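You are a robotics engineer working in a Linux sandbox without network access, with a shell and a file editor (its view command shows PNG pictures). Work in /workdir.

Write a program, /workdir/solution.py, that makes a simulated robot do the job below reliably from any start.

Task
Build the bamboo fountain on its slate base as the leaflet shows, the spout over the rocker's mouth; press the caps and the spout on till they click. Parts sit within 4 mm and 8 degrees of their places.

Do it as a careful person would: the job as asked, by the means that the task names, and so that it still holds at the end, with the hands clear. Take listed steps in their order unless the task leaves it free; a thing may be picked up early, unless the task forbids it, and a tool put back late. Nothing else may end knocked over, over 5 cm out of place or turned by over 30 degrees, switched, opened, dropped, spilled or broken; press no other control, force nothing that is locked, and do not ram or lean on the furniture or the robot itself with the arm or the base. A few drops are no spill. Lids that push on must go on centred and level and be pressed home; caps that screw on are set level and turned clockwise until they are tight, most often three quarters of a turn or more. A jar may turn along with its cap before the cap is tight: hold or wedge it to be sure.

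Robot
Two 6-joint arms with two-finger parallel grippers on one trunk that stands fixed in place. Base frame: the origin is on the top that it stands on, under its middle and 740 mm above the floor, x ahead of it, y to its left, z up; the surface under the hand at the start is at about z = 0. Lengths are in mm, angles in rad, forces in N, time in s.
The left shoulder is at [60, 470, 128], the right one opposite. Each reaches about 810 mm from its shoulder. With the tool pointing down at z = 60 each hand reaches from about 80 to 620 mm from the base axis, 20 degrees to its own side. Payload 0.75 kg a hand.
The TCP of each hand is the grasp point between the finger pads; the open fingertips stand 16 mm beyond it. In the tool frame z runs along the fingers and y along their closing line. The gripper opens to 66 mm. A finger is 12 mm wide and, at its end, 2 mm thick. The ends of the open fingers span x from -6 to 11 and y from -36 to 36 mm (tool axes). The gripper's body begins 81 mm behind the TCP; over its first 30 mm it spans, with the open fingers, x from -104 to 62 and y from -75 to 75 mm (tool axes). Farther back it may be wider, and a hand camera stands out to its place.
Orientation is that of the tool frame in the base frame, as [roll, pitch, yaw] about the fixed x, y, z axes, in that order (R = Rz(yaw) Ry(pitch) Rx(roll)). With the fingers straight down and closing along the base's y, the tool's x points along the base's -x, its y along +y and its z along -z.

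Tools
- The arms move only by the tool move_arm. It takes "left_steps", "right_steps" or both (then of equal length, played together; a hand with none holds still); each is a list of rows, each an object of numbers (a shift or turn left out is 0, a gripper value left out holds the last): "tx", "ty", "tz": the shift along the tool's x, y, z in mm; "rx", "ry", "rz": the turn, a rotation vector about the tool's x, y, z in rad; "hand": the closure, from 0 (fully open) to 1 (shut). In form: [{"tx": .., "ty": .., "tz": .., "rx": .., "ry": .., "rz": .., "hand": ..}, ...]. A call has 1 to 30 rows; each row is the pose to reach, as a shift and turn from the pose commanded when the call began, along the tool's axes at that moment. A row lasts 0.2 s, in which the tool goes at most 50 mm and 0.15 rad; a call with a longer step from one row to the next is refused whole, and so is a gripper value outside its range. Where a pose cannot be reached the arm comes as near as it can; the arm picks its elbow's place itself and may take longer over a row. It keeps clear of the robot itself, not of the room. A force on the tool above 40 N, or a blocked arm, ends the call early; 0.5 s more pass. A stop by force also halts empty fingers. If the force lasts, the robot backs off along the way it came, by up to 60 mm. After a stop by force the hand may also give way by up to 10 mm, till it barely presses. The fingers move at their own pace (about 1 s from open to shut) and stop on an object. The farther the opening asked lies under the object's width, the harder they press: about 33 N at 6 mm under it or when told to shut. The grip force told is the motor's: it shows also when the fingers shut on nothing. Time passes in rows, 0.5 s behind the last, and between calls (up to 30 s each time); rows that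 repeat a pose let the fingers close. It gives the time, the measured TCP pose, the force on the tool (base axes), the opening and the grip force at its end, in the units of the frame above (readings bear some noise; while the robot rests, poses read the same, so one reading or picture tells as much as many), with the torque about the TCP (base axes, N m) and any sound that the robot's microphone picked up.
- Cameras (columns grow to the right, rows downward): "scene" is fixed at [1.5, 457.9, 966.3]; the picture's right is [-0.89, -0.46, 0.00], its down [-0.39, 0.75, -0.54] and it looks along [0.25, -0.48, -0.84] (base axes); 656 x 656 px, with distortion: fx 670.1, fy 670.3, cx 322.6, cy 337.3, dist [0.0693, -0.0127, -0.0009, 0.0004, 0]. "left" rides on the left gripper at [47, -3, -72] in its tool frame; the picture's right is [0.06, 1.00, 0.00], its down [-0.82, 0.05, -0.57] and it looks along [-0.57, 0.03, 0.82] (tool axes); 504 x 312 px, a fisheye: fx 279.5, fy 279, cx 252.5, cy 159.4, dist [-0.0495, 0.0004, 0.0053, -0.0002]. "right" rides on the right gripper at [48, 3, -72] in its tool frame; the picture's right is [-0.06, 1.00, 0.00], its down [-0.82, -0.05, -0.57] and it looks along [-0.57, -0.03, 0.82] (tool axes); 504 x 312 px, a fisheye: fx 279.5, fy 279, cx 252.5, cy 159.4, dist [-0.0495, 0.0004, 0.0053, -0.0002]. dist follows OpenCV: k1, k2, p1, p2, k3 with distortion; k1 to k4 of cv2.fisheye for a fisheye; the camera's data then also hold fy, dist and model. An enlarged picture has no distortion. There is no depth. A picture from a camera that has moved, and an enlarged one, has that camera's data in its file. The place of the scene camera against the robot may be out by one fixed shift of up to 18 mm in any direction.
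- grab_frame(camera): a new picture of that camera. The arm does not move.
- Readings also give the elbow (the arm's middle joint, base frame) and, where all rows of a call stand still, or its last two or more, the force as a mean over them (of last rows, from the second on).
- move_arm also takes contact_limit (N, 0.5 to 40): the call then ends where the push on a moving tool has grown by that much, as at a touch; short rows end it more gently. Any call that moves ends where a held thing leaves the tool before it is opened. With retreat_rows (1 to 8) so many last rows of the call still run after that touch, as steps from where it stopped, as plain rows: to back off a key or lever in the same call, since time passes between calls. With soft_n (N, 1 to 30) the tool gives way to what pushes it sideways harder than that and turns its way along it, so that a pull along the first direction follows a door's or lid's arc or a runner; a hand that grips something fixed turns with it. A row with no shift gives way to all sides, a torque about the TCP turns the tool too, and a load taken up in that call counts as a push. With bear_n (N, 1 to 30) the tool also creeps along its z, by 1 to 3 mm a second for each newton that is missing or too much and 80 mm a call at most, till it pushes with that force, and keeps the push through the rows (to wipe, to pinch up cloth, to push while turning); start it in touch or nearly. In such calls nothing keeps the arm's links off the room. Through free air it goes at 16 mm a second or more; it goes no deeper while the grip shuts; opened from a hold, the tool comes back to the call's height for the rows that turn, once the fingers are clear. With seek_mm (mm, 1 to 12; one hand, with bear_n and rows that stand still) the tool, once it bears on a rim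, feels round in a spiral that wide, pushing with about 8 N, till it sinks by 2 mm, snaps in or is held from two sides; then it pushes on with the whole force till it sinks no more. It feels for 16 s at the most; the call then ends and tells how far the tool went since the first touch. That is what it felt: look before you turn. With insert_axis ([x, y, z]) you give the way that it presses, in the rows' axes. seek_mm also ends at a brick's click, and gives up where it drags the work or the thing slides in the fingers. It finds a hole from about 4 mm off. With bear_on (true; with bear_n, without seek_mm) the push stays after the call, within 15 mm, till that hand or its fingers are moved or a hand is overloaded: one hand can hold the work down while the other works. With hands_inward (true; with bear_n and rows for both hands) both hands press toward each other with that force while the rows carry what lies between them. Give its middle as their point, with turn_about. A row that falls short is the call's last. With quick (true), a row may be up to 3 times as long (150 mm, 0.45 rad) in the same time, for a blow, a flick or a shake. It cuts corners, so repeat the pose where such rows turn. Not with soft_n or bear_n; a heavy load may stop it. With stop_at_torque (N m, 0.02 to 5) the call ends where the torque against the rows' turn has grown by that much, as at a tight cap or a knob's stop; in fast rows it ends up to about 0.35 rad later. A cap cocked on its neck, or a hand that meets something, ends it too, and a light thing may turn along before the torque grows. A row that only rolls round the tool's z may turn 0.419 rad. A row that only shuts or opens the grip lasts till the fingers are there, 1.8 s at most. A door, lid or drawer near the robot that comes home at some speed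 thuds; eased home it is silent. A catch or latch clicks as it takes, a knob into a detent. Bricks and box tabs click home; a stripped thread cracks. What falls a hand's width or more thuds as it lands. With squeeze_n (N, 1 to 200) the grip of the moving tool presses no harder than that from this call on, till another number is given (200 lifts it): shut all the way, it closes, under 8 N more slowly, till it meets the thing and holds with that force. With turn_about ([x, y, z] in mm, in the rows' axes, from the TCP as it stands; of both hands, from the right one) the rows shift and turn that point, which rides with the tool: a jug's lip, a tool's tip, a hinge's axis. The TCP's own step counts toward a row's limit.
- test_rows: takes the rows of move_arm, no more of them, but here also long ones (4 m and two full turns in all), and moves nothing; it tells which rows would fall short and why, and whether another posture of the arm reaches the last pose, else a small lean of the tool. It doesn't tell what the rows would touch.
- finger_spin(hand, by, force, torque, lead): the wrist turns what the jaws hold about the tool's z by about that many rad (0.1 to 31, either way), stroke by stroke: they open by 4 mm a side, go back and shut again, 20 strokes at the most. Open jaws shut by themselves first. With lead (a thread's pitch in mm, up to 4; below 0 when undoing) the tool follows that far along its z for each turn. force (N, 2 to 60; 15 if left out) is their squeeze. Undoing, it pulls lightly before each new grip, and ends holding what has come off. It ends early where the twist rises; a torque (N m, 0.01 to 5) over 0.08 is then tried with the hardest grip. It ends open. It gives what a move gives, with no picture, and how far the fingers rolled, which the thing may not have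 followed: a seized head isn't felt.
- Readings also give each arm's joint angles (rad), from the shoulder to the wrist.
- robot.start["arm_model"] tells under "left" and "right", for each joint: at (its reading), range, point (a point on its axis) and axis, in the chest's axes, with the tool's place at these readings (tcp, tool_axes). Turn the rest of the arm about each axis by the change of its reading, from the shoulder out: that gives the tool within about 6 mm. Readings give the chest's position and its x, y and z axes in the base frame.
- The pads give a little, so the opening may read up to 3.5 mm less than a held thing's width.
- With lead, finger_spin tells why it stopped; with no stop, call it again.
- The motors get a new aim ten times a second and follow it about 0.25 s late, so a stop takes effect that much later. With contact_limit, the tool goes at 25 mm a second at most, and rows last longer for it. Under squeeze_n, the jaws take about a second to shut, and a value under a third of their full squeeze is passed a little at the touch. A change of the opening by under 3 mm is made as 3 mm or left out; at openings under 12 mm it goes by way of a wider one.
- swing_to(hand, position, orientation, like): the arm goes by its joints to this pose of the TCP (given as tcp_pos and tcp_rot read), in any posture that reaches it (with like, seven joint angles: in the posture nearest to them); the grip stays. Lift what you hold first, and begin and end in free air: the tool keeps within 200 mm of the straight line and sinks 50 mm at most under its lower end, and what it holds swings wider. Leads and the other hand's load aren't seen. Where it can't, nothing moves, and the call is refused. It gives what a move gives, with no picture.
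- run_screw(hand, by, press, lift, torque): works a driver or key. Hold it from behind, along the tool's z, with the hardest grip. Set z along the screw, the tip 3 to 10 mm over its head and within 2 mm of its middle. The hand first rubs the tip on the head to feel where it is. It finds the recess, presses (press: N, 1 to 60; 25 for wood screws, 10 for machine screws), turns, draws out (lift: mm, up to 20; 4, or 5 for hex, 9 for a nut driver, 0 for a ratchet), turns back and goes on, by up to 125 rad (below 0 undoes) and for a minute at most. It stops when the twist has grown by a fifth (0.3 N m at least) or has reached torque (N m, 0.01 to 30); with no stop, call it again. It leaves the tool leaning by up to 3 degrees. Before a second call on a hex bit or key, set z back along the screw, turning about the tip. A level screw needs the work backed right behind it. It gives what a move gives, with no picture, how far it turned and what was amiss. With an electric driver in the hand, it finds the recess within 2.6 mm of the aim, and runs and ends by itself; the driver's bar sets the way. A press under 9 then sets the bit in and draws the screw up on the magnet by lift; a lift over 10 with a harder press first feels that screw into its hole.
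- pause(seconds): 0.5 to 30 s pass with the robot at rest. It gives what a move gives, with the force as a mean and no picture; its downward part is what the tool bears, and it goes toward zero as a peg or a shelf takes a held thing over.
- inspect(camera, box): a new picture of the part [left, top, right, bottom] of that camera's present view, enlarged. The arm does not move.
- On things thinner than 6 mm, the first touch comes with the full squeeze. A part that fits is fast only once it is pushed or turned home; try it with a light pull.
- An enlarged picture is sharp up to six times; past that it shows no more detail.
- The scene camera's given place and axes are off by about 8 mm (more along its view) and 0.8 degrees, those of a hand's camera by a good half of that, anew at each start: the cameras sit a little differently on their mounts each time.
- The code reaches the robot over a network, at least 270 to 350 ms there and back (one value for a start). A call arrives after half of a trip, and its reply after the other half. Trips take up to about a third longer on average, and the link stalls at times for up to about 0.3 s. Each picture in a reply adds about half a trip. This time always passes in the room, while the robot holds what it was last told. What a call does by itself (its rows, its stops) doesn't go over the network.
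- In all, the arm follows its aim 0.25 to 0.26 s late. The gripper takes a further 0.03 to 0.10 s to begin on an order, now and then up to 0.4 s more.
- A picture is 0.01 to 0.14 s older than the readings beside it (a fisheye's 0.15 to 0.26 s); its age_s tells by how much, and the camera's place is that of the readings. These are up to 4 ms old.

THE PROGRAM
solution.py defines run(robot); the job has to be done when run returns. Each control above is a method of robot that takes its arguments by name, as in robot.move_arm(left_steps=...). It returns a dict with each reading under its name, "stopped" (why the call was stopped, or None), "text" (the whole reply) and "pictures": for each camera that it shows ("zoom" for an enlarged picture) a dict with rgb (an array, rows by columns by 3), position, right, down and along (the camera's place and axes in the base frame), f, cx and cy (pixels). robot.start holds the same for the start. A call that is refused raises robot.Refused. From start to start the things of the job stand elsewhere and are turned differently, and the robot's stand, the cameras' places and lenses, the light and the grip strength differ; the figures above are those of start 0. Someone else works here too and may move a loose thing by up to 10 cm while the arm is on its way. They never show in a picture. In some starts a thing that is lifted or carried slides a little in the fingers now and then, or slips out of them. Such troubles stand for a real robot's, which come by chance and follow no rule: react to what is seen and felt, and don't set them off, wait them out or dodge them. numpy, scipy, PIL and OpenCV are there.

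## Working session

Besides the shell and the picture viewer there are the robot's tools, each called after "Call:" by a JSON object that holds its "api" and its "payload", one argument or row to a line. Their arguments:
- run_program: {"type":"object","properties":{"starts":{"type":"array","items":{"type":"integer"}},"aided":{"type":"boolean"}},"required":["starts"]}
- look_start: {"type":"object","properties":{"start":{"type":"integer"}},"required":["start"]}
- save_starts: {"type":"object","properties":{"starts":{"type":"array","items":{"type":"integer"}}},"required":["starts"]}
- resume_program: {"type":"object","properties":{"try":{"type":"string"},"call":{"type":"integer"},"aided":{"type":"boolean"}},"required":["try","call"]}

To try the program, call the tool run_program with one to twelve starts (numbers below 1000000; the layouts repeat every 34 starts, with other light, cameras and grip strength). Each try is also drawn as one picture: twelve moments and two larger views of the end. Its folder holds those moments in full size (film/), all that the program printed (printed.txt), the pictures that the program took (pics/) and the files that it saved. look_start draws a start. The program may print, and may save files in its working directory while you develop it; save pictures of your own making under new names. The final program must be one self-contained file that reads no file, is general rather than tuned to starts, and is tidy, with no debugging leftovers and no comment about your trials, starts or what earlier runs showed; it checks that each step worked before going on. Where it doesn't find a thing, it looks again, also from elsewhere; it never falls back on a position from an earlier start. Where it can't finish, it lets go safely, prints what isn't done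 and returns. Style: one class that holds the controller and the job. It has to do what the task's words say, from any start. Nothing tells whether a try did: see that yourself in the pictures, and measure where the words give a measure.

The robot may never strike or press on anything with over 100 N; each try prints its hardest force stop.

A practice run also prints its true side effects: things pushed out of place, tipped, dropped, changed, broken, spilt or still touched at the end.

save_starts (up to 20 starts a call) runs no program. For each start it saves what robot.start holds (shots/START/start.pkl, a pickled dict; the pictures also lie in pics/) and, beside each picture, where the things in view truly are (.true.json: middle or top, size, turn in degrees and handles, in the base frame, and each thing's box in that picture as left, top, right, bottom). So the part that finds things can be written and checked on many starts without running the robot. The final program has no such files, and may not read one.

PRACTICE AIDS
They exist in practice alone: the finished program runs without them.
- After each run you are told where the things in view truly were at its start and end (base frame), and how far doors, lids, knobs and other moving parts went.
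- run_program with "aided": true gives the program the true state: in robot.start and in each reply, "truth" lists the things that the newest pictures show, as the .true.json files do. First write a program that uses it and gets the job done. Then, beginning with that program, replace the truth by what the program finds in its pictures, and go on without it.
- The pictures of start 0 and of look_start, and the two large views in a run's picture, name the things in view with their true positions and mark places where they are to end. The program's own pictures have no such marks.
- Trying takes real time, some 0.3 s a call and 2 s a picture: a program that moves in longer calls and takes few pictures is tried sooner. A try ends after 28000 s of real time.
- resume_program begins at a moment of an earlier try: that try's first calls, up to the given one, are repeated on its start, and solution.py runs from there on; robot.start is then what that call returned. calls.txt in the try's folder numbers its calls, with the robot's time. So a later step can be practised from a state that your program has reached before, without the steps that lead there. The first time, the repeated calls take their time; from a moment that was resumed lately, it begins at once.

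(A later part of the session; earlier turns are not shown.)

```bash
cd /workdir && cat src/f_look.py src/g_find.py
```

```text
    # ------------------------------------------------------------ looking

    def camera(self, arm, q=None):
        """True pose of a hand's camera, or with no arm of the scene camera."""
        if arm is None:
            return self.scene_fix @ camera_pose(self.lenses["scene"])
        return true_camera(self.tool(arm, q), arm.lens, arm.errors)

    def native_pixels(self, arm, points, q=None):
        """Pixels of points in a camera's plain picture, and which of them lie inside it."""
        lens = self.lenses[arm.side if arm else "scene"]
        local = apply(inv(self.camera(arm, q)), points)
        off = np.hypot(local[:, 0], local[:, 1]) + 1e-9
        angle = np.arctan2(off, local[:, 2])
        radius = angle if arm else np.tan(np.minimum(angle, 0.95))
        pixels = lens["f"] * local[:, :2] * (radius * (1 + lens["dist"][0] * radius ** 2) / off)[:, None] + [lens["cx"], lens["cy"]]
        return pixels, ((pixels > 0) & (pixels < np.array(lens["rgb"].shape[1::-1]) - 1)).all(1)

    def robot_bodies(self):
        return self.fixtures() + [body for arm in self.arms for body in self.arm_bodies(arm)]

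    def look(self, arm, points, border=15):
        """An enlarged view of some points and a border round them, or None if the camera faces away."""
        name = arm.side if arm else "scene"
        pixels, inside = self.native_pixels(arm, np.vstack([np.add(points, border * way) for way in (X, -X, Y, -Y, Z, -Z)]))
        if not inside.any():
            return None
        size = np.array(self.lenses[name]["rgb"].shape[1::-1])
        low, high = np.clip(pixels.min(0), 0, size), np.clip(pixels.max(0), 0, size)
        side = int(np.clip((high - low).max(), size[0] / 6, size[1]))
        corner = np.clip((low + high - side) / 2, 0, size - side).astype(int)
        picture = self.listen(self.robot.inspect(camera=name, box=np.append(corner, corner + side).tolist()))["pictures"]["zoom"]
        lens = inv(arm.read) @ camera_pose(picture) if arm else camera_pose(picture)
        camera = true_camera(self.tool(arm), lens, arm.errors) if arm else self.scene_fix @ lens
        view = make_view(picture, camera, self.balance[name], self.robot_bodies())
        view.arm, view.lens, view.q = arm, lens, arm and arm.q
        view.number = self.dev_looks = self.dev_looks + 1  #dev
        return view

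    def table_spots(self, step=40, ends=None):
        low, high = self.table_ends if ends is None else ends
        return block(np.arange(0, 761, step), np.arange(low + 10, high, step), [0])

    def learn_table(self):
        """Learns the table's colour in each camera, as the white balance, and how far the table runs."""
        spots = self.table_spots(10, (-900, 900))
        for arm in (None, *self.arms):
            name = arm.side if arm else "scene"
            pixels, inside = self.native_pixels(arm, spots)
            colours = lookup(tints(self.lenses[name]["rgb"]), pixels[inside][None])[0]
            green = colours[(colours[:, 0] + colours[:, 1] < -0.15) & (colours[:, 0] < 0) & (colours[:, 2] > 4)]
            self.balance[name] = np.median(green, 0)
            if arm is None:
                table = spots[inside][np.linalg.norm((colours - self.balance[name]) * [1, 1, 0.08], axis=1) < 0.05]
                lanes, counts = np.unique(table[:, 1], return_counts=True)
                self.table_ends = np.array([min(lanes[counts > 8].min(), -530), max(lanes[counts > 8].max(), 530)])

    def viewpoints(self, arm, target, distances, elevations, count):
        """Postures, free of obstacles, from which a hand's camera faces a point."""
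        azimuth, elevation = self.random.uniform(-np.pi, np.pi, 4000), self.random.uniform(*elevations, 4000)
        sight = -np.stack([np.cos(azimuth) * np.cos(elevation), np.sin(azimuth) * np.cos(elevation), np.sin(elevation)], 1)
        across = np.cross(sight, self.random.normal(size=sight.shape))
        across /= np.linalg.norm(across, axis=1, keepdims=True)
        tools = np.tile(np.eye(4), (len(sight), 1, 1))
        tools[:, :3, :3] = np.stack([np.cross(across, sight), across, sight], 2) @ rot(GAZE * Y)
        tools[:, :3, 3] = target - sight * self.random.uniform(*distances, (len(sight), 1)) - tools[:, :3, :3] @ CAMERA_SEAT
        postures = self.rough_postures(arm, tools)
        obstacles, room = self.obstacles(), 12 if len(arm.sights) > 2 else 30
        easy = postures[(awkwardness(postures) < 0.6) & (tools[:, 2, 3] > CRUISE_HEIGHT)]
        return list(itertools.islice((q for q in easy if self.gap(arm, q, SPAN, obstacles, room) >= room), count))

    def watch(self, arm, points, busy=()):
        """Parks a hand where its camera sees some points, away from the other arm's coming postures
        and out of the scene camera's sight of them."""
        worker, target = self.other(arm), np.mean(points, 0)
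        keep_off = [body for q in busy for body in self.arm_bodies(worker, q)]
        screens = self.standing() + (self.arm_bodies(worker, busy[-1]) if len(busy) else [])
        scene_eye = self.camera(None)[:3, 3]

        def cost(q):
            eye = self.camera(arm, q)[:3, 3]
            return (4 * hidden(points, scene_eye, self.arm_bodies(arm, q)).mean() + 3 * hidden(points, eye, screens).mean()
                    + 3 * (1 - self.native_pixels(arm, points, q)[1].mean()) + 3 * hidden(points, eye, self.arm_bodies(arm, q)).mean()
                    + abs(unit((eye - target)[:2]) @ unit((scene_eye - target)[:2])) + np.linalg.norm(eye - target) / 400
                    + max(0, 330 - eye[1] * np.sign(arm.shoulder[1])) / 80 + (90 - self.gap(arm, q, SPAN, keep_off, 90)) / 6)

        far = np.linalg.norm(target - arm.shoulder)
        arm.trim = np.eye(4)
        choices = sorted(self.viewpoints(arm, target, (280, max(far, 550)), (0.2, 1.0), 60), key=cost)
        self.go_to_any(arm, [q for q in choices[:6] if cost(q) < cost(arm.q) - 0.7])

    def go_to_any(self, arm, postures):
        """Moves an empty hand to the first of some postures that it can get to."""
        for q in postures:
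            if self.gap(arm, q, SPAN, self.arm_bodies(self.other(arm)), 40) >= 40:
                try:
                    self.travel(arm, q, SPAN)
                    return True
                except Setback as setback:
                    print(f"Setback: {setback}")
                    self.dev("SETBACK (go_to_any)", setback)  #dev
        return False

    # ------------------------------------------------------------ calibration

    def find_base(self):
        """Finds the slate base with the scene camera, and corrects that camera's pose by it."""
        middle = block(range(220, 441, 55), range(-250, 251, 50), [SLAB])
        most_shown = 0
        for _ in range(5):
            for arm in self.arms:
                self.watch(arm, middle, [self.other(arm).q])
            view = self.look(None, middle, 120)
            guesses = [T for _, T in self.proposals([view], [BASE])[:2]]
            if guesses:
                close = self.look(None, apply(guesses[0], BASE.form.points), 45)
                results = [fit([(close, BASE.form, ())], lambda x, T=T: [(close.lens @ twist(x[:6]), T @ twist(x[6:]))],
                               spread_of([8, 8, 14], [0.014] * 3, [40, 40, 0.01, 1e-5, 1e-5, 0.2]), (30, 20, 12, 8, 4, 2, 2))
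                           for T in guesses]
                best = max(results, key=lambda result: result.lines[0].match)
                (camera, T), line = best.poses[0], best.lines[0]
                self.dev_show("base", [close], best)  #dev
                shown = filled(close, camera, BASE.form, T, ())[0] * (line.match > 0.75)
                if shown > most_shown:
                    most_shown, self.base, self.scene_fix = shown, Bag(kind=BASE, T=T, built=True), camera @ inv(close.lens)
                    middle = apply(T, block(range(-140, 141, 40), range(-80, 81, 40), [SLAB]))
            if most_shown > 0.85:
                break
            for arm in self.arms:
                self.go_to_any(arm, self.viewpoints(arm, arm.shoulder * [4, 1, 0], (300, 450), (1.0, 1.5), 5))
        if self.base is None:
            raise Setback("the slate base was not found")
        self.things.append(self.base)

    def follow_base(self):
        """Sees whether the base has been moved, and if so where to."""
        T = self.base.T
        for arm in self.arms:
            self.watch(arm, apply(T, oblong(240, 120, SLAB)), [self.other(arm).q])
        view = self.look(None, apply(T, BASE.form.points), 110)
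        spread = spread_of([50, 50, 0.01, 1e-5, 1e-5, 0.2])
        for attempt in range(80):
            result = fit([(view, BASE.form, ())], lambda x: [(view.camera, T @ twist(x))], spread, (30, 20, 12, 8, 4, 2, 2)[4 * (not attempt):],
                         self.random.multivariate_normal(np.zeros(6), spread) * (attempt > 0))
            if result.lines[0].match > 0.68:
                found = result.poses[0][1]
                self.dev("follow_base", attempt, result.lines[0].match, result.x)  #dev
                if alike(BASE, found, T, 2, 0.015):
                    break
                for thing in self.things:
                    if thing.built:
                        thing.T = found @ inv(T) @ thing.T
                return True
        return False

    def sight_base(self, arm):
        """Measures a hand camera's pose against the base, and refits the arm's errors to all such sights."""
        form, T = BASE.form, self.base.T
        view = self.look(arm, apply(T, form.points), 25 if len(arm.sights) > 2 else 100)
        rates = derivative(lambda e: true_camera(true_tool(arm.shoulder, view.q, e), view.lens, e), arm.errors, ARM_ERRORS)
        spread = rates @ arm.spread @ rates.T + spread_of([2] * 3, [0.006] * 3)
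        pairs = [(view, form, self.standing(self.base))]

        def poses(x):
            return [(view.camera @ twist(x), T)]

        for attempt in range(12):
            start = self.random.multivariate_normal(np.zeros(6), spread) * (attempt > 0)
            result = fit(pairs, poses, spread, (50, 35, 20, 12, 8, 4, 2)[3 * (len(arm.sights) > 3):], start)
            if result.lines[0].match > 0.7:
                break
        result = fit(pairs, poses, spread_of([100] * 3, [0.3] * 3), (3, 2, 2), result.x)
        self.dev_show("sight", [view], result)  #dev
        if result.lines[0].match > 0.7 and result.lines[0].shown > 0.4:
            weight = np.linalg.inv(result.spread + spread_of([0.4] * 3, [0.0012] * 3))
            arm.sights.append(Bag(q=view.q, lens=view.lens, camera=result.poses[0][0], weight=weight))
            self.refit_errors(arm)

    def refit_errors(self, arm):
        for _ in range(3):
            information = np.diag(ARM_ERRORS ** -2.0)
            pull = -information @ arm.errors
            for sight in arm.sights:
                def camera(errors):
                    return true_camera(true_tool(arm.shoulder, sight.q, errors), sight.lens, errors)

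                rates, miss = derivative(camera, arm.errors, ARM_ERRORS), untwist(inv(camera(arm.errors)) @ sight.camera)
                sight.misfit = miss @ sight.weight @ miss
                weight = sight.weight / np.sqrt(1 + sight.misfit / 25)
                information += rates.T @ weight @ rates
                pull += rates.T @ weight @ miss
            arm.spread = np.linalg.inv(information)
            arm.errors = arm.errors + arm.spread @ pull

    def calibrate(self, arm):
        """Learns an arm's errors by looking at the base from the postures that tell the most."""
        target = apply(self.base.T, SLAB * Z)
        choices = []
        for q in self.viewpoints(arm, target, (230, 520), (0.5, 1.55), 90):
            rates = derivative(lambda e: true_camera(true_tool(arm.shoulder, q, e), arm.lens, e), arm.errors, ARM_ERRORS)
            far = np.linalg.norm(self.camera(arm, q)[:3, 3] - target) / 300
            choices.append((q, rates / np.repeat([0.6 * far ** 2, 0.002 * far], 3)[:, None]))
        for _ in range(30):
            if len(arm.sights) >= 11 or not choices:
                break
            choices.sort(key=lambda choice: np.linalg.slogdet(np.eye(6) + choice[1] @ arm.spread @ choice[1].T)[1])
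            if self.go_to_any(arm, [choices.pop()[0]]):
                self.sight_base(arm)
        self.dev("calibrated", arm.side, [round(s.misfit) for s in arm.sights], arm.errors)  #dev

    # ------------------------------------------------------------ finding things

    def level_at(self, kind, spot, rest):
        """Height of what a thing would rest on at a spot; an upright cane there stands in a hole."""
        for thing in self.things:
            if (thing.kind is BASE or thing.kind is HOLDER) and (np.abs(apply(inv(thing.T), spot)) < thing.kind.form.half)[:2].all():
                return CANE_FOOT if is_cane(kind) and rest[2, 2] > 0.9 else SLAB
        return 0.0

    def on_table(self, spot):
        return spot is not None and -60 < spot[0] < 820 and self.table_ends[0] - 120 < spot[1] < self.table_ends[1] + 120

    def proposals(self, views, kinds):
        """Likely (kind, pose) pairs for the unexplained patches of colour in some views, the largest first."""
        found, tried = [], []
        for view, colour in itertools.product(views, sorted({kind.form.colour for kind in kinds})):
            for blob in blobs(view, colour, self.standing()):
                spot = on_level(view, blob.middle, 20)
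                if not self.on_table(spot):
                    continue
                area = blob.area * (apply(inv(view.camera), spot)[2] / view.f) ** 2
                if any(view.arm is arm and colour == other and np.linalg.norm(spot - place) < 3 for arm, other, place in tried):
                    continue
                tried.append((view.arm, colour, spot))
                covers = [cover for kind in kinds if kind.form.colour == colour and 0.3 < area / kind.form.volume ** (2 / 3) < 14
                          for cover in self.covers(view, blob, kind)]
                covers.sort(key=lambda cover: -cover[0])
                found += [cover for cover in covers[:5] if cover[0] > 0.75 * covers[0][0]]
        return [cover[1:] for cover in sorted(found, key=lambda cover: -cover[0])]

    def covers(self, view, blob, kind):
        """The best-covering poses of a kind over a blob, for each way that it can lie."""
        for rest in kind.rests + kind.tumbles:
            upright = abs(rest[2, 2]) > 0.99
            count = 24 if kind is SPOUT else 1 if upright and not kind.turns else 12
            height = apply(rest, kind.form.centre)[2]
            level = self.level_at(kind, on_level(view, blob.middle, height + SLAB / 2), rest)
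            spot = on_level(view, blob.middle, height + level) - height * Z
            area, share, T = max((best_cover(view, blob, kind.form, pose(spot) @ spin(k * np.pi / 12) @ rest) for k in range(count)),
                                 key=lambda cover: cover[0])
            if share > 0.25:
                yield area, kind, T
                if count == 12 and not (upright and kind.turns == 2):
                    yield area, kind, nudged(T, [0, 0, 0, 0, 0, np.pi], apply(T, kind.form.centre))

    def cane_guesses(self, views, kinds):
        """Canes in those holes of the holder and the base over which the views show bamboo."""
        feet = [thing.T @ pose([*hole, CANE_FOOT]) for thing in self.things
                for hole in (CANE_HOLES if thing.kind is BASE else HOLDER_HOLES if thing.kind is HOLDER else ())]
        canes = [kind for kind in kinds if is_cane(kind)]
        for T in feet if canes else ():
            shown, fill = np.array([filled(view, view.camera, CANES[-1].form, T, self.standing()) for view in views]).T
            if shown @ fill > 0.3 * shown.sum():
                yield from ((kind, T) for kind in canes)

    def examine(self, kind, T, views, itself=None, reaches=(9, 5, 3, 2), loose=False):
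        """Fits a resting thing to views, and judges how well they bear it out."""
        form, others = kind.form, self.standing(itself)
        middle = apply(T, form.centre)
        shares = [(filled(view, view.camera, form, T, others)[0], view) for view in views]
        shares = [(share * min(view.f / np.linalg.norm(view.camera[:3, 3] - middle), 1.3), view) for share, view in shares if share > 0.25]
        views = []
        for _, view in sorted(shares, key=lambda pair: -pair[0]):
            if len(views) < 4 and all(angle_between(view.camera[:3, 3] - middle, other.camera[:3, 3] - middle) > 0.2 for other in views):
                views.append(view)
        if not views:
            return Bag(kind=kind, T=T, fill=0, match=0, shown=0, worth=0, sure=False)
        spread = spread_of([12, 12, 12, 0.3, 0.3, 0.3] if loose else [12, 12, 1, 0.02, 0.02, 0.25], [1.2] * 3 * len(views))
        axis = T[:3, :3] @ kind.axis
        if kind is POST:
            spread[3:6, 3:6] += 0.1 * np.outer(axis, axis)
        elif is_cane(kind) or kind is SPOUT or kind is ROCKER:
            spread[3:6, 3:6] += 0.01 * np.eye(3)

        def poses(x):
            moved = nudged(T, x[:6], middle)
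            return [(pose(shift) @ view.camera, moved) for view, shift in zip(views, x[6:].reshape(-1, 3))]

        result = fit([(view, form, others) for view in views], poses, spread, reaches)
        shown, fill = np.array([filled(view, camera, form, moved, others)
                                for view, (camera, moved) in zip(views, result.poses)]).T
        fill = shown @ fill / (shown.sum() + 1e-9)
        match = np.average([line.match for line in result.lines], weights=[line.seen + 1e-9 for line in result.lines])
        likely = 0.72 if T[2, 2] < -0.9 else 1
        return Bag(kind=kind, T=result.poses[0][1], fill=fill, match=match, shown=shown.sum(),
                   worth=likely * form.volume ** 0.5 * max(2 * fill - 1, 0.01) * match ** 2 * min(shown.sum(), 1.5) ** 0.3,
                   sure=convincing(match, fill) and shown.sum() > 0.45)

    def recognise(self, kinds, views, loose=False):
        """Adds those of the wanted kinds that the views show to the known things; gives the kinds still missing."""
        missing = list(kinds)
        for _ in range(4):
            guesses = []
            wanted = list({kind.name: kind for kind in missing}.values())
            for kind, T in [*self.cane_guesses(views, wanted), *self.proposals(views, wanted)]:
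                if not any(kind is other and alike(kind, T, U, 7, 0.3) for other, U in guesses):
                    guesses.append((kind, T))
            findings = sorted((self.examine(kind, T, views, loose=loose) for kind, T in guesses), key=lambda finding: -finding.worth)
            self.dev_findings(findings)  #dev
            count = len(missing)
            for finding in findings:
                kind = finding.kind
                if not finding.sure or not any(kind is other for other in missing):
                    continue
                if clearance(apply(finding.T, kind.form.filling), 0, [(form, T, 0) for form, T, _ in self.standing()], 1) < -4 \
                        and not self.in_hole(kind, finding.T):
                    continue
                if self.examine(kind, finding.T, views, reaches=(2,)).sure:
                    rivals = [self.examine(kind, finding.T @ twin, views, loose=loose) for twin in kind.twins]
                    self.dev("  rivals", finding.match, np.array([r.match for r in rivals]))  #dev
                    finding = max([finding, *(rival for rival in rivals if rival.match > finding.match + 0.03)], key=lambda found: found.worth)
                    self.things.append(Bag(kind=kind, T=finding.T, built=False))
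                    missing.pop([kind is other for other in missing].index(True))
                    self.dev_found(finding)  #dev
            if len(missing) in (0, count):
                break
        return missing

    def in_hole(self, kind, T):
        """Whether an upright thing overlaps nothing but the board that it is stuck in."""
        points = apply(T, kind.form.filling)
        points = points[points[:, 2] > SLAB]
        return T[2, 2] > 0.9 and len(points) > 50 and clearance(points, 0, self.standing(), 1) > -3

    def scene_views(self, spots):
        """Enlarged views of the scene camera that cover some spots on the table."""
        low, high = spots.min(0), spots.max(0)
        counts = np.maximum(np.ceil((high - low)[:2] / 390), 1)
        size = (high - low)[:2] / counts
        tiles = [block(low[0] + size[0] * np.array([i, i + 0.5, i + 1]), low[1] + size[1] * np.array([j, j + 0.5, j + 1]), (0, 70))
                 for i in range(int(counts[0])) for j in range(int(counts[1]))]
        return [view for view in (self.look(None, tile, 25) for tile in tiles) if view]

    def hand_views(self, spots, most):
        """Views of the hand cameras from above that cover as many of some spots as they can."""
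        views, unseen = [], np.ones(len(spots), bool)
        for arm in self.arms:
            own = spots[:, 1] * np.sign(arm.shoulder[1]) > -40
            moved = False
            for _ in range(most):
                wanted = spots[unseen & own] + (SLAB + 3) * Z
                if len(wanted) < 0.03 * len(spots) + 1:
                    break
                screens = self.standing() + self.fixtures()

                def gain(q):
                    camera = self.camera(arm, q)
                    local = apply(inv(camera), wanted)
                    inside = (np.abs(local[:, :2]).max(1) < 0.62 * local[:, 2]) & (local[:, 2] < 520)
                    return (~hidden(wanted[inside], camera[:3, 3], screens + self.arm_bodies(arm, q, SPAN))).sum()

                arm.trim = np.eye(4)
                choices = sorted((q for target in self.random.choice(wanted, 8)
                                  for q in self.viewpoints(arm, target, (300, 430), (0.8, 1.55), 5)), key=gain)[::-1]
                if not choices or gain(choices[0]) < 0.015 * len(spots) or not self.go_to_any(arm, choices[:5]):
                    break
                views.append(self.look(arm, apply(self.camera(arm), oblong(300, 300, 200))))
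                inner = Bag(**dict(vars(views[-1]), f=1.15 * views[-1].f))
                unseen &= ~visible(inner, views[-1].camera, spots + (SLAB + 3) * Z, screens)[1]
                moved = True
            if moved:
                self.watch(arm, apply(self.base.T, oblong(240, 120, 40)))
        return views

    def holder_views(self):
        """Views from both sides of the holder, whose canes may hide each other."""
        views = []
        for holder in [thing for thing in self.things if thing.kind is HOLDER]:
            target = apply(holder.T, 50 * Z)
            arm = min(self.arms, key=lambda arm: np.linalg.norm(arm.shoulder - target))
            choices = self.viewpoints(arm, target, (260, 380), (0.6, 1.1), 40)
            choices.sort(key=lambda q: self.tool(arm, q)[:3, 3] @ holder.T[:3, 1])
            for side in (choices[:5], choices[:-6:-1]):
                if self.go_to_any(arm, side):
                    views.append(self.look(arm, target[None], 130))
        return [view for view in views if view]

    def search(self, kinds, near=None):
        """Looks for things, first round where they were last known to be, then all over the table.

        In the last round they need not lie flat. Gives the kinds that were not found."""
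        spots = self.table_spots()
        areas = [spots] * 3 if near is None else [spots[np.linalg.norm((spots - near)[:, :2], axis=1) < 170]] * 2 + [spots] * 2
        views = []
        for number, area in enumerate(areas, 1):
            if kinds and len(area):
                views = views[-20:] + self.hand_views(area, 6 if len(area) > 100 else 2) + self.scene_views(area)
                if kinds[0] is HOLDER and not self.recognise(kinds[:1], views):
                    kinds, views = kinds[1:], views + self.holder_views()
                self.dev_dump(kinds, views)  #dev
                kinds = self.recognise(kinds, views, number == len(areas))
        return kinds

    def survey(self):
        self.learn_table()
        self.wake()
        self.find_base()
        self.find_leaflet()
        for arm in self.arms:
            self.calibrate(arm)
            if self.follow_base() or len(arm.sights) < 5:
                arm.sights, arm.errors, arm.spread = [], 0 * arm.errors, spread_of(ARM_ERRORS)
                self.calibrate(arm)
            if len(arm.sights) < 5:
                raise Setback(f"the {arm.side} hand's camera does not find the base")
        self.search([HOLDER] + [step.kind for step in self.steps])
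        self.floor = 0

    def find_leaflet(self):
        """Finds the leaflet's board, which stands behind the base, so that the arms keep clear of it."""
        view = self.look(None, block((450, 850), (-450, 0, 450), (0, 280)) + self.base.T[1, 3] * Y, 0)
        results = [fit([(view, LEAFLET.form, ())], lambda x, T=T: [(view.camera, T @ twist(x))],
                       spread_of([60, 60, 1, 0.003, 0.003, 0.2]), (60, 40, 25, 15, 8, 5))
                   for T in (pose(self.base.T[:3, 3] + [x, y, 0]) for x in (200, 270) for y in (-150, -75, 0, 75, 150))]
        best = max(results, key=lambda result: result.lines[0].match * result.lines[0].seen)
        self.dev_show("leaflet", [view], best)  #dev
        if best.lines[0].match > 0.25:
            self.things.append(Bag(kind=LEAFLET, T=best.poses[0][1], built=False))
```

Call:
{"api": "run_program", "payload": {
  "starts": [7,16,17,10,11,13,14,18,53,39]
}}

```text
start 7: the program ran to its end; ended at 1670 s after 905 calls; force stops 0; side effects: none; picture: runs/015_start7/film.png
truly, at the start (base frame, mm): catch bowl middle [117.0, -104.0, 15.0], turned 11.0 degrees; knocking stone middle [306.0, -407.0, 18.0], turned 51.0 degrees; forked post middle [360.0, 114.0, 36.0], turned 1.0 degrees; forked post middle [499.0, 160.0, 14.0], turned -153.0 degrees; bamboo rocker middle [483.0, -308.0, 15.0], turned -92.0 degrees; bamboo column middle [401.0, -352.0, 50.0], turned 93.0 degrees; corded collar middle [291.0, -236.0, 7.0], turned -89.0 degrees; short cane middle [215.0, 85.0, 33.0], turned -176.0 degrees; medium cane middle [285.0, 293.0, 48.0], turned -90.0 degrees; long cane middle [285.0, 247.0, 57.0], turned -90.0 degrees; longest cane middle [285.0, 339.0, 66.0], turned -90.0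 degrees; fence rail middle [146.0, 313.0, 6.0], turned 97.0 degrees; post cap middle [366.0, -302.0, 11.0], turned -177.0 degrees; post cap middle [172.0, -278.0, 11.0], turned 139.0 degrees; bamboo spout middle [399.0, 472.0, 12.0], turned 138.0 degrees; slate base middle [357.0, -20.0, 80.0], turned -90.0 degrees
truly, at the end (base frame, mm): catch bowl middle [351.0, 58.0, 30.0], turned -47.0 degrees; knocking stone middle [350.0, -121.0, 33.0], turned 33.0 degrees; forked post middle [315.0, -25.0, 59.0], turned 90.0 degrees; forked post middle [387.0, -25.0, 59.0], turned 90.0 degrees; bamboo rocker middle [351.0, -37.0, 90.0], turned -90.0 degrees; bamboo column middle [406.0, 47.0, 72.0], turned 21.0 degrees; corded collar middle [407.0, 46.0, 129.0], turned -111.0 degrees; short cane middle [412.0, -138.0, 39.0], turned 165.0 degrees; medium cane middle [412.0, -112.0, 48.0], turned 58.0 degrees; long cane middle [412.0, -86.0, 57.0], turned -105.0 degrees; longest cane middle [412.0, -60.0, 66.0], turned -106.0 degrees; fence rail middle [413.0, -98.0, 53.0], turned 90.0 degrees; post cap middle [387.0, -25.0, 113.0], turned -100.0 degrees; post cap middle [315.0, -25.0, 113.0], turned 40.0 degrees; bamboo spout middle [386.0, 46.0, 157.0], turned -90.0 degrees; bamboo holder middle [320.0, 270.0, 11.0], turned -90.0 degrees
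The fountain is built.

start 16: the program ran to its end; ended at 1489 s after 854 calls; force stops 0; side effects: none; picture: runs/015_start16/film.png
truly, at the start (base frame, mm): catch bowl middle [231.0, -350.0, 15.0], turned 93.0 degrees; knocking stone middle [284.0, -232.0, 18.0], turned 9.0 degrees; forked post middle [107.0, 62.0, 14.0], turned -77.0 degrees; forked post middle [88.0, 226.0, 14.0], turned -75.0 degrees; bamboo rocker middle [390.0, -240.0, 15.0], turned -97.0 degrees; bamboo column middle [305.0, -410.0, 50.0], turned 180.0 degrees; corded collar middle [205.0, -161.0, 7.0], turned 154.0 degrees; short cane middle [437.0, 460.0, 33.0], turned -62.0 degrees; medium cane middle [248.0, 309.0, 48.0], turned -78.0 degrees; long cane middle [257.0, 264.0, 57.0], turned -78.0 degrees; longest cane middle [238.0, 354.0, 66.0], turned -78.0 degrees; fence rail middle [437.0, 255.0, 6.0], turned -131.0 degrees; post cap middle [142.0, -95.0, 11.0], turned -59.0 degrees; post cap middle [156.0, -362.0, 11.0], turned 143.0 degrees; bamboo spout middle [459.0, 91.0, 12.0], turned 135.0 degrees; slate base middle [307.0, 30.0, 80.0], turned -90.0 degrees
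truly, at the end (base frame, mm): catch bowl middle [299.0, 109.0, 30.0], turned -102.0 degrees; knocking stone middle [300.0, -72.0, 33.0], turned -32.0 degrees; forked post middle [264.0, 25.0, 59.0], turned 90.0 degrees; forked post middle [336.0, 25.0, 59.0], turned 90.0 degrees; bamboo rocker middle [300.0, 13.0, 90.0], turned -91.0 degrees; bamboo column middle [357.0, 96.0, 72.0], turned -47.0 degrees; corded collar middle [356.0, 95.0, 129.0], turned 54.0 degrees; short cane middle [362.0, -88.0, 39.0], turned -98.0 degrees; medium cane middle [362.0, -62.0, 48.0], turned -57.0 degrees; long cane middle [362.0, -36.0, 57.0], turned -89.0 degrees; longest cane middle [362.0, -10.0, 66.0], turned -105.0 degrees; fence rail middle [363.0, -50.0, 53.0], turned -90.0 degrees; post cap middle [336.0, 25.0, 113.0], turned -13.0 degrees; post cap middle [264.0, 25.0, 113.0], turned 69.0 degrees; bamboo spout middle [336.0, 96.0, 157.0], turned -89.0 degrees; bamboo holder middle [286.0, 294.0, 11.0], turned -78.0 degrees
Setback: the fingers missed the collar
The fountain is built.

start 17: the program ran to its end; ended at 1924 s after 980 calls; force stops 0; side effects: none; picture: runs/015_start17/film.png
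truly, at the start (base frame, mm): catch bowl middle [420.0, -292.0, 15.0], turned -4.0 degrees; knocking stone middle [193.0, -220.0, 18.0], turned 51.0 degrees; forked post middle [525.0, 215.0, 14.0], turned -144.0 degrees; forked post middle [459.0, 444.0, 14.0], turned 4.0 degrees; bamboo rocker middle [445.0, -442.0, 15.0], turned 179.0 degrees; bamboo column middle [71.0, -285.0, 50.0], turned -91.0 degrees; corded collar middle [167.0, -379.0, 7.0], turned -68.0 degrees; short cane middle [172.0, 24.0, 33.0], turned -80.0 degrees; medium cane middle [182.0, 274.0, 48.0], turned -102.0 degrees; long cane middle [172.0, 229.0, 57.0], turned -102.0 degrees; longest cane middle [192.0, 319.0, 66.0], turned -102.0 degrees; fence rail middle [325.0, 468.0, 6.0], turned 140.0 degrees; post cap middle [293.0, -319.0, 11.0], turned 54.0 degrees; post cap middle [184.0, -147.0, 11.0], turned -140.0 degrees; bamboo spout middle [485.0, -109.0, 12.0], turned -16.0 degrees; slate base middle [357.0, -20.0, 80.0], turned -90.0 degrees
truly, at the end (base frame, mm): catch bowl middle [350.0, 59.0, 30.0], turned 9.0 degrees; knocking stone middle [351.0, -123.0, 33.0], turned -87.0 degrees; forked post middle [386.0, -25.0, 59.0], turned 91.0 degrees; forked post middle [315.0, -25.0, 59.0], turned 90.0 degrees; bamboo rocker middle [351.0, -37.0, 90.0], turned -90.0 degrees; bamboo column middle [407.0, 46.0, 72.0], turned -6.0 degrees; corded collar middle [406.0, 47.0, 129.0], turned 95.0 degrees; short cane middle [413.0, -138.0, 39.0], turned -126.0 degrees; medium cane middle [412.0, -112.0, 48.0], turned 61.0 degrees; long cane middle [412.0, -86.0, 57.0], turned -56.0 degrees; longest cane middle [412.0, -60.0, 66.0], turned -90.0 degrees; fence rail middle [413.0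, -98.0, 53.0], turned 90.0 degrees; post cap middle [315.0, -25.0, 114.0], turned 75.0 degrees; post cap middle [386.0, -25.0, 113.0], turned -105.0 degrees; bamboo spout middle [386.0, 46.0, 157.0], turned -91.0 degrees; bamboo holder middle [211.0, 244.0, 11.0], turned -102.0 degrees
The fountain is built.

start 10: the program ran to its end; ended at 1523 s after 845 calls; force stops 0; side effects: none; picture: runs/015_start10/film.png
truly, at the start (base frame, mm): catch bowl middle [510.0, -40.0, 15.0], turned -29.0 degrees; knocking stone middle [338.0, -180.0, 18.0], turned -50.0 degrees; forked post middle [187.0, 72.0, 14.0], turned 4.0 degrees; forked post middle [128.0, 216.0, 14.0], turned -11.0 degrees; bamboo rocker middle [452.0, -223.0, 15.0], turned -104.0 degrees; bamboo column middle [255.0, -99.0, 50.0], turned -165.0 degrees; corded collar middle [284.0, -266.0, 7.0], turned 118.0 degrees; short cane middle [527.0, 305.0, 33.0], turned 160.0 degrees; medium cane middle [294.0, 384.0, 48.0], turned -87.0 degrees; long cane middle [297.0, 339.0, 57.0], turned -87.0 degrees; longest cane middle [292.0, 430.0, 66.0], turned -87.0 degrees; fence rail middle [438.0, 436.0, 6.0], turned -106.0 degrees; post cap middle [122.0, -13.0, 11.0], turned 88.0 degrees; post cap middle [131.0, -151.0, 11.0], turned -99.0 degrees; bamboo spout middle [513.0, 77.0, 12.0], turned 41.0 degrees; slate base middle [357.0, 80.0, 80.0], turned -90.0 degrees
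truly, at the end (base frame, mm): catch bowl middle [350.0, 159.0, 30.0], turned -51.0 degrees; knocking stone middle [350.0, -23.0, 33.0], turned -90.0 degrees; forked post middle [386.0, 75.0, 59.0], turned 90.0 degrees; forked post middle [314.0, 75.0, 59.0], turned 90.0 degrees; bamboo rocker middle [351.0, 62.0, 90.0], turned -90.0 degrees; bamboo column middle [407.0, 146.0, 72.0], turned -131.0 degrees; corded collar middle [407.0, 146.0, 129.0], turned 163.0 degrees; short cane middle [412.0, -38.0, 39.0], turned 109.0 degrees; medium cane middle [412.0, -12.0, 48.0], turned -63.0 degrees; long cane middle [412.0, 14.0, 57.0], turned -135.0 degrees; longest cane middle [412.0, 40.0, 66.0], turned -157.0 degrees; fence rail middle [411.0, 0.0, 53.0], turned 90.0 degrees; post cap middle [386.0, 75.0, 113.0], turned 113.0 degrees; post cap middle [314.0, 75.0, 113.0], turned -52.0 degrees; bamboo spout middle [386.0, 146.0, 157.0], turned -92.0 degrees; bamboo holder middle [330.0, 364.0, 11.0], turned -87.0 degrees
The fountain is built.

start 11: the program ran to its end; ended at 1341 s after 767 calls; force stops 0; side effects: none; picture: runs/015_start11/film.png
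truly, at the start (base frame, mm): catch bowl middle [429.0, -204.0, 15.0], turned 107.0 degrees; knocking stone middle [202.0, 71.0, 18.0], turned -152.0 degrees; forked post middle [555.0, 293.0, 14.0], turned -75.0 degrees; forked post middle [182.0, 156.0, 14.0], turned 92.0 degrees; bamboo rocker middle [490.0, -339.0, 15.0], turned -165.0 degrees; bamboo column middle [508.0, -113.0, 50.0], turned -59.0 degrees; corded collar middle [321.0, -176.0, 7.0], turned -17.0 degrees; short cane middle [446.0, 281.0, 33.0], turned 166.0 degrees; medium cane middle [256.0, 425.0, 48.0], turned -102.0 degrees; long cane middle [247.0, 380.0, 57.0], turned -102.0 degrees; longest cane middle [265.0, 470.0, 66.0], turned -102.0 degrees; fence rail middle [468.0, 407.0, 6.0], turned -124.0 degrees; post cap middle [247.0, -346.0, 11.0], turned 150.0 degrees; post cap middle [310.0, -326.0, 11.0], turned 70.0 degrees; bamboo spout middle [562.0, 430.0, 12.0], turned 7.0 degrees; slate base middle [357.0, 80.0, 80.0], turned -90.0 degrees
truly, at the end (base frame, mm): catch bowl middle [350.0, 159.0, 30.0], turned -141.0 degrees; knocking stone middle [350.0, -22.0, 33.0], turned 174.0 degrees; forked post middle [315.0, 75.0, 59.0], turned 89.0 degrees; forked post middle [387.0, 75.0, 59.0], turned 90.0 degrees; bamboo rocker middle [351.0, 62.0, 90.0], turned -90.0 degrees; bamboo column middle [407.0, 146.0, 72.0], turned -104.0 degrees; corded collar middle [407.0, 145.0, 129.0], turned -11.0 degrees; short cane middle [412.0, -39.0, 39.0], turned 112.0 degrees; medium cane middle [412.0, -12.0, 48.0], turned -177.0 degrees; long cane middle [412.0, 13.0, 57.0], turned -102.0 degrees; longest cane middle [412.0, 40.0, 66.0], turned -168.0 degrees; fence rail middle [413.0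, 1.0, 53.0], turned 90.0 degrees; post cap middle [315.0, 75.0, 113.0], turned 139.0 degrees; post cap middle [387.0, 75.0, 114.0], turned -114.0 degrees; bamboo spout middle [386.0, 146.0, 157.0], turned -90.0 degrees; bamboo holder middle [286.0, 396.0, 11.0], turned -102.0 degrees
The fountain is built.

start 13: the program ran to its end; ended at 1681 s after 938 calls; force stops 0; side effects: none; picture: runs/015_start13/film.png
truly, at the start (base frame, mm): catch bowl middle [495.0, -35.0, 15.0], turned 93.0 degrees; knocking stone middle [438.0, -339.0, 18.0], turned 176.0 degrees; forked post middle [520.0, 312.0, 14.0], turned 148.0 degrees; forked post middle [515.0, 127.0, 14.0], turned 20.0 degrees; bamboo rocker middle [479.0, -204.0, 15.0], turned 10.0 degrees; bamboo column middle [318.0, -247.0, 50.0], turned 105.0 degrees; corded collar middle [228.0, 39.0, 7.0], turned -7.0 degrees; short cane middle [144.0, 161.0, 33.0], turned -78.0 degrees; medium cane middle [261.0, 482.0, 48.0], turned -94.0 degrees; long cane middle [258.0, 436.0, 57.0], turned -94.0 degrees; longest cane middle [265.0, 528.0, 66.0], turned -94.0 degrees; fence rail middle [585.0, 509.0, 6.0], turned -86.0 degrees; post cap middle [221.0, -137.0, 11.0], turned 25.0 degrees; post cap middle [311.0, -332.0, 11.0], turned 109.0 degrees; bamboo spout middle [499.0, 394.0, 12.0], turned 94.0 degrees; slate base middle [357.0, 130.0, 80.0], turned -90.0 degrees
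truly, at the end (base frame, mm): catch bowl middle [350.0, 208.0, 30.0], turned -138.0 degrees; knocking stone middle [350.0, 28.0, 33.0], turned -146.0 degrees; forked post middle [315.0, 125.0, 59.0], turned 90.0 degrees; forked post middle [387.0, 124.0, 59.0], turned 90.0 degrees; bamboo rocker middle [351.0, 112.0, 90.0], turned -91.0 degrees; bamboo column middle [406.0, 196.0, 72.0], turned 60.0 degrees; corded collar middle [406.0, 195.0, 129.0], turned -25.0 degrees; short cane middle [412.0, 12.0, 39.0], turned -63.0 degrees; medium cane middle [412.0, 38.0, 48.0], turned 164.0 degrees; long cane middle [412.0, 64.0, 57.0], turned -120.0 degrees; longest cane middle [412.0, 90.0, 66.0], turned -132.0 degrees; fence rail middle [411.0, 52.0, 53.0], turned -90.0 degrees; post cap middle [387.0, 124.0, 113.0], turned 52.0 degrees; post cap middle [315.0, 125.0, 113.0], turned -80.0 degrees; bamboo spout middle [386.0, 196.0, 157.0], turned -91.0 degrees; bamboo holder middle [295.0, 457.0, 11.0], turned -94.0 degrees
The fountain is built.

start 14: the program ran to its end; ended at 1636 s after 856 calls; force stops 0; side effects: none; picture: runs/015_start14/film.png
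truly, at the start (base frame, mm): catch bowl middle [285.0, -166.0, 15.0], turned -88.0 degrees; knocking stone middle [277.0, -329.0, 18.0], turned -105.0 degrees; forked post middle [346.0, 526.0, 14.0], turned -154.0 degrees; forked post middle [151.0, 246.0, 14.0], turned -18.0 degrees; bamboo rocker middle [426.0, -227.0, 15.0], turned -90.0 degrees; bamboo column middle [100.0, -76.0, 50.0], turned 154.0 degrees; corded collar middle [453.0, -456.0, 7.0], turned 134.0 degrees; short cane middle [471.0, 184.0, 33.0], turned -130.0 degrees; medium cane middle [235.0, 343.0, 48.0], turned -90.0 degrees; long cane middle [235.0, 297.0, 57.0], turned -90.0 degrees; longest cane middle [235.0, 389.0, 66.0], turned -90.0 degrees; fence rail middle [460.0, 297.0, 6.0], turned -160.0 degrees; post cap middle [196.0, -193.0, 11.0], turned 101.0 degrees; post cap middle [102.0, -287.0, 11.0], turned -116.0 degrees; bamboo spout middle [457.0, 87.0, 12.0], turned -112.0 degrees; slate base middle [307.0, 30.0, 80.0], turned -90.0 degrees
truly, at the end (base frame, mm): catch bowl middle [301.0, 107.0, 30.0], turned -55.0 degrees; knocking stone middle [300.0, -72.0, 33.0], turned -118.0 degrees; forked post middle [264.0, 25.0, 59.0], turned 90.0 degrees; forked post middle [336.0, 25.0, 59.0], turned 90.0 degrees; bamboo rocker middle [301.0, 13.0, 90.0], turned -90.0 degrees; bamboo column middle [356.0, 96.0, 72.0], turned -178.0 degrees; corded collar middle [356.0, 97.0, 129.0], turned -63.0 degrees; short cane middle [362.0, -88.0, 39.0], turned -151.0 degrees; medium cane middle [362.0, -62.0, 48.0], turned -73.0 degrees; long cane middle [362.0, -37.0, 57.0], turned -104.0 degrees; longest cane middle [363.0, -10.0, 66.0], turned -133.0 degrees; fence rail middle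 [363.0, -50.0, 53.0], turned -90.0 degrees; post cap middle [336.0, 25.0, 113.0], turned 43.0 degrees; post cap middle [264.0, 25.0, 113.0], turned -21.0 degrees; bamboo spout middle [457.0, 87.0, 12.0], turned -112.0 degrees; bamboo holder middle [269.0, 320.0, 11.0], turned -90.0 degrees
Setback: no hand can get at the spout
Setback: no hand can get at the spout
Setback: no hand can get at the spout
Setback: no hand can get at the spout
Setback: no hand can get at the spout
Setback: no hand can get at the spout
Setback: no hand can get at the spout
Not in place: spout

start 18: the program ran to its end; ended at 1444 s after 771 calls; force stops 0; side effects: none; picture: runs/015_start18/film.png
truly, at the start (base frame, mm): catch bowl middle [276.0, -423.0, 15.0], turned -25.0 degrees; knocking stone middle [320.0, -280.0, 18.0], turned -143.0 degrees; forked post middle [271.0, 449.0, 14.0], turned 82.0 degrees; forked post middle [506.0, 264.0, 14.0], turned 117.0 degrees; bamboo rocker middle [439.0, -340.0, 15.0], turned -90.0 degrees; bamboo column middle [158.0, -339.0, 50.0], turned 38.0 degrees; corded collar middle [179.0, 55.0, 7.0], turned -132.0 degrees; short cane middle [146.0, -9.0, 33.0], turned -16.0 degrees; medium cane middle [199.0, 328.0, 48.0], turned -82.0 degrees; long cane middle [205.0, 282.0, 57.0], turned -82.0 degrees; longest cane middle [193.0, 374.0, 66.0], turned -82.0 degrees; fence rail middle [377.0, 250.0, 6.0], turned 117.0 degrees; post cap middle [125.0, -88.0, 11.0], turned 86.0 degrees; post cap middle [199.0, -164.0, 11.0], turned 35.0 degrees; bamboo spout middle [497.0, 355.0, 12.0], turned 86.0 degrees; slate base middle [307.0, 30.0, 80.0], turned -90.0 degrees
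truly, at the end (base frame, mm): catch bowl middle [301.0, 108.0, 30.0], turned 165.0 degrees; knocking stone middle [300.0, -71.0, 33.0], turned -145.0 degrees; forked post middle [265.0, 25.0, 59.0], turned 90.0 degrees; forked post middle [336.0, 25.0, 59.0], turned 91.0 degrees; bamboo rocker middle [300.0, 13.0, 90.0], turned -89.0 degrees; bamboo column middle [357.0, 97.0, 72.0], turned -100.0 degrees; corded collar middle [356.0, 95.0, 129.0], turned -105.0 degrees; short cane middle [362.0, -88.0, 39.0], turned -55.0 degrees; medium cane middle [362.0, -62.0, 48.0], turned -73.0 degrees; long cane middle [362.0, -36.0, 57.0], turned -57.0 degrees; longest cane middle [362.0, -10.0, 66.0], turned -103.0 degrees; fence rail middle [362.0, -49.0, 53.0], turned 90.0 degrees; post cap middle [265.0, 24.0, 114.0], turned 169.0 degrees; post cap middle [336.0, 25.0, 113.0], turned 50.0 degrees; bamboo spout middle [336.0, 96.0, 157.0], turned -91.0 degrees; bamboo holder middle [237.0, 310.0, 11.0], turned -82.0 degrees
Setback: the fingers missed the bowl
The fountain is built.

start 53: the program ran to its end; ended at 1428 s after 845 calls; force stops 0; side effects: none; picture: runs/015_start53/film.png
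truly, at the start (base frame, mm): catch bowl middle [267.0, -296.0, 15.0], turned -102.0 degrees; knocking stone middle [376.0, -102.0, 18.0], turned 163.0 degrees; forked post middle [399.0, 462.0, 14.0], turned 99.0 degrees; forked post middle [177.0, 212.0, 52.0], turned -100.0 degrees; bamboo rocker middle [464.0, -258.0, 15.0], turned -88.0 degrees; bamboo column middle [94.0, -346.0, 50.0], turned 43.0 degrees; corded collar middle [227.0, -407.0, 7.0], turned -136.0 degrees; short cane middle [502.0, 287.0, 33.0], turned 116.0 degrees; medium cane middle [235.0, 393.0, 48.0], turned -90.0 degrees; long cane middle [235.0, 347.0, 57.0], turned -90.0 degrees; longest cane middle [241.0, 435.0, 66.0], turned -87.0 degrees; fence rail middle [102.0, 338.0, 6.0], turned 15.0 degrees; post cap middle [150.0, -20.0, 11.0], turned -85.0 degrees; post cap middle [34.0, -91.0, 11.0], turned 168.0 degrees; bamboo spout middle [394.0, 311.0, 12.0], turned -179.0 degrees; slate base middle [307.0, 80.0, 80.0], turned -90.0 degrees
truly, at the end (base frame, mm): catch bowl middle [300.0, 159.0, 30.0], turned 17.0 degrees; knocking stone middle [300.0, -23.0, 33.0], turned 114.0 degrees; forked post middle [265.0, 75.0, 59.0], turned 90.0 degrees; forked post middle [337.0, 74.0, 59.0], turned -90.0 degrees; bamboo rocker middle [301.0, 62.0, 90.0], turned -90.0 degrees; bamboo column middle [356.0, 147.0, 72.0], turned -158.0 degrees; corded collar middle [356.0, 146.0, 129.0], turned 146.0 degrees; short cane middle [362.0, -38.0, 39.0], turned 46.0 degrees; medium cane middle [363.0, -13.0, 48.0], turned -46.0 degrees; long cane middle [362.0, 14.0, 57.0], turned -91.0 degrees; longest cane middle [362.0, 40.0, 66.0], turned -115.0 degrees; fence rail middle [362.0,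 0.0, 53.0], turned 90.0 degrees; post cap middle [337.0, 74.0, 113.0], turned -66.0 degrees; post cap middle [265.0, 75.0, 113.0], turned 63.0 degrees; bamboo spout middle [336.0, 146.0, 157.0], turned -90.0 degrees; bamboo holder middle [270.0, 370.0, 11.0], turned -90.0 degrees
Setback: the right arm stopped: stopped in row 6 (right hand): the held thing left the tool; the commanded pose is now the measured one
The fountain is built.

start 39: the program ran to its end; ended at 1447 s after 826 calls; force stops 0; side effects: none; picture: runs/015_start39/film.png
truly, at the start (base frame, mm): catch bowl middle [356.0, -143.0, 15.0], turned 7.0 degrees; knocking stone middle [58.0, -302.0, 18.0], turned 133.0 degrees; forked post middle [482.0, 110.0, 14.0], turned -157.0 degrees; forked post middle [424.0, 530.0, 14.0], turned 72.0 degrees; bamboo rocker middle [487.0, -200.0, 15.0], turned -108.0 degrees; bamboo column middle [58.0, -216.0, 50.0], turned -69.0 degrees; corded collar middle [150.0, 88.0, 7.0], turned -57.0 degrees; short cane middle [236.0, 148.0, 33.0], turned 156.0 degrees; medium cane middle [310.0, 355.0, 48.0], turned -74.0 degrees; long cane middle [322.0, 310.0, 57.0], turned -74.0 degrees; longest cane middle [297.0, 399.0, 66.0], turned -74.0 degrees; fence rail middle [111.0, 344.0, 6.0], turned 178.0 degrees; post cap middle [349.0, -237.0, 11.0], turned 160.0 degrees; post cap middle [389.0, -402.0, 11.0], turned -114.0 degrees; bamboo spout middle [474.0, 279.0, 12.0], turned -99.0 degrees; slate base middle [357.0, 80.0, 80.0], turned -90.0 degrees
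truly, at the end (base frame, mm): catch bowl middle [351.0, 157.0, 30.0], turned 33.0 degrees; knocking stone middle [351.0, -22.0, 33.0], turned -175.0 degrees; forked post middle [314.0, 75.0, 59.0], turned 90.0 degrees; forked post middle [386.0, 75.0, 59.0], turned 90.0 degrees; bamboo rocker middle [352.0, 63.0, 90.0], turned -90.0 degrees; bamboo column middle [407.0, 146.0, 72.0], turned -22.0 degrees; corded collar middle [406.0, 145.0, 129.0], turned 1.0 degrees; short cane middle [412.0, -38.0, 39.0], turned 180.0 degrees; medium cane middle [412.0, -12.0, 48.0], turned -58.0 degrees; long cane middle [412.0, 14.0, 57.0], turned -76.0 degrees; longest cane middle [412.0, 40.0, 66.0], turned -116.0 degrees; fence rail middle [411.0, 0.0, 53.0], turned 90.0 degrees; post cap middle [387.0, 75.0, 114.0], turned -25.0 degrees; post cap middle [314.0, 75.0, 113.0], turned -62.0 degrees; bamboo spout middle [386.0, 147.0, 157.0], turned -94.0 degrees; bamboo holder middle [349.0, 342.0, 11.0], turned -74.0 degrees
The fountain is built.
```

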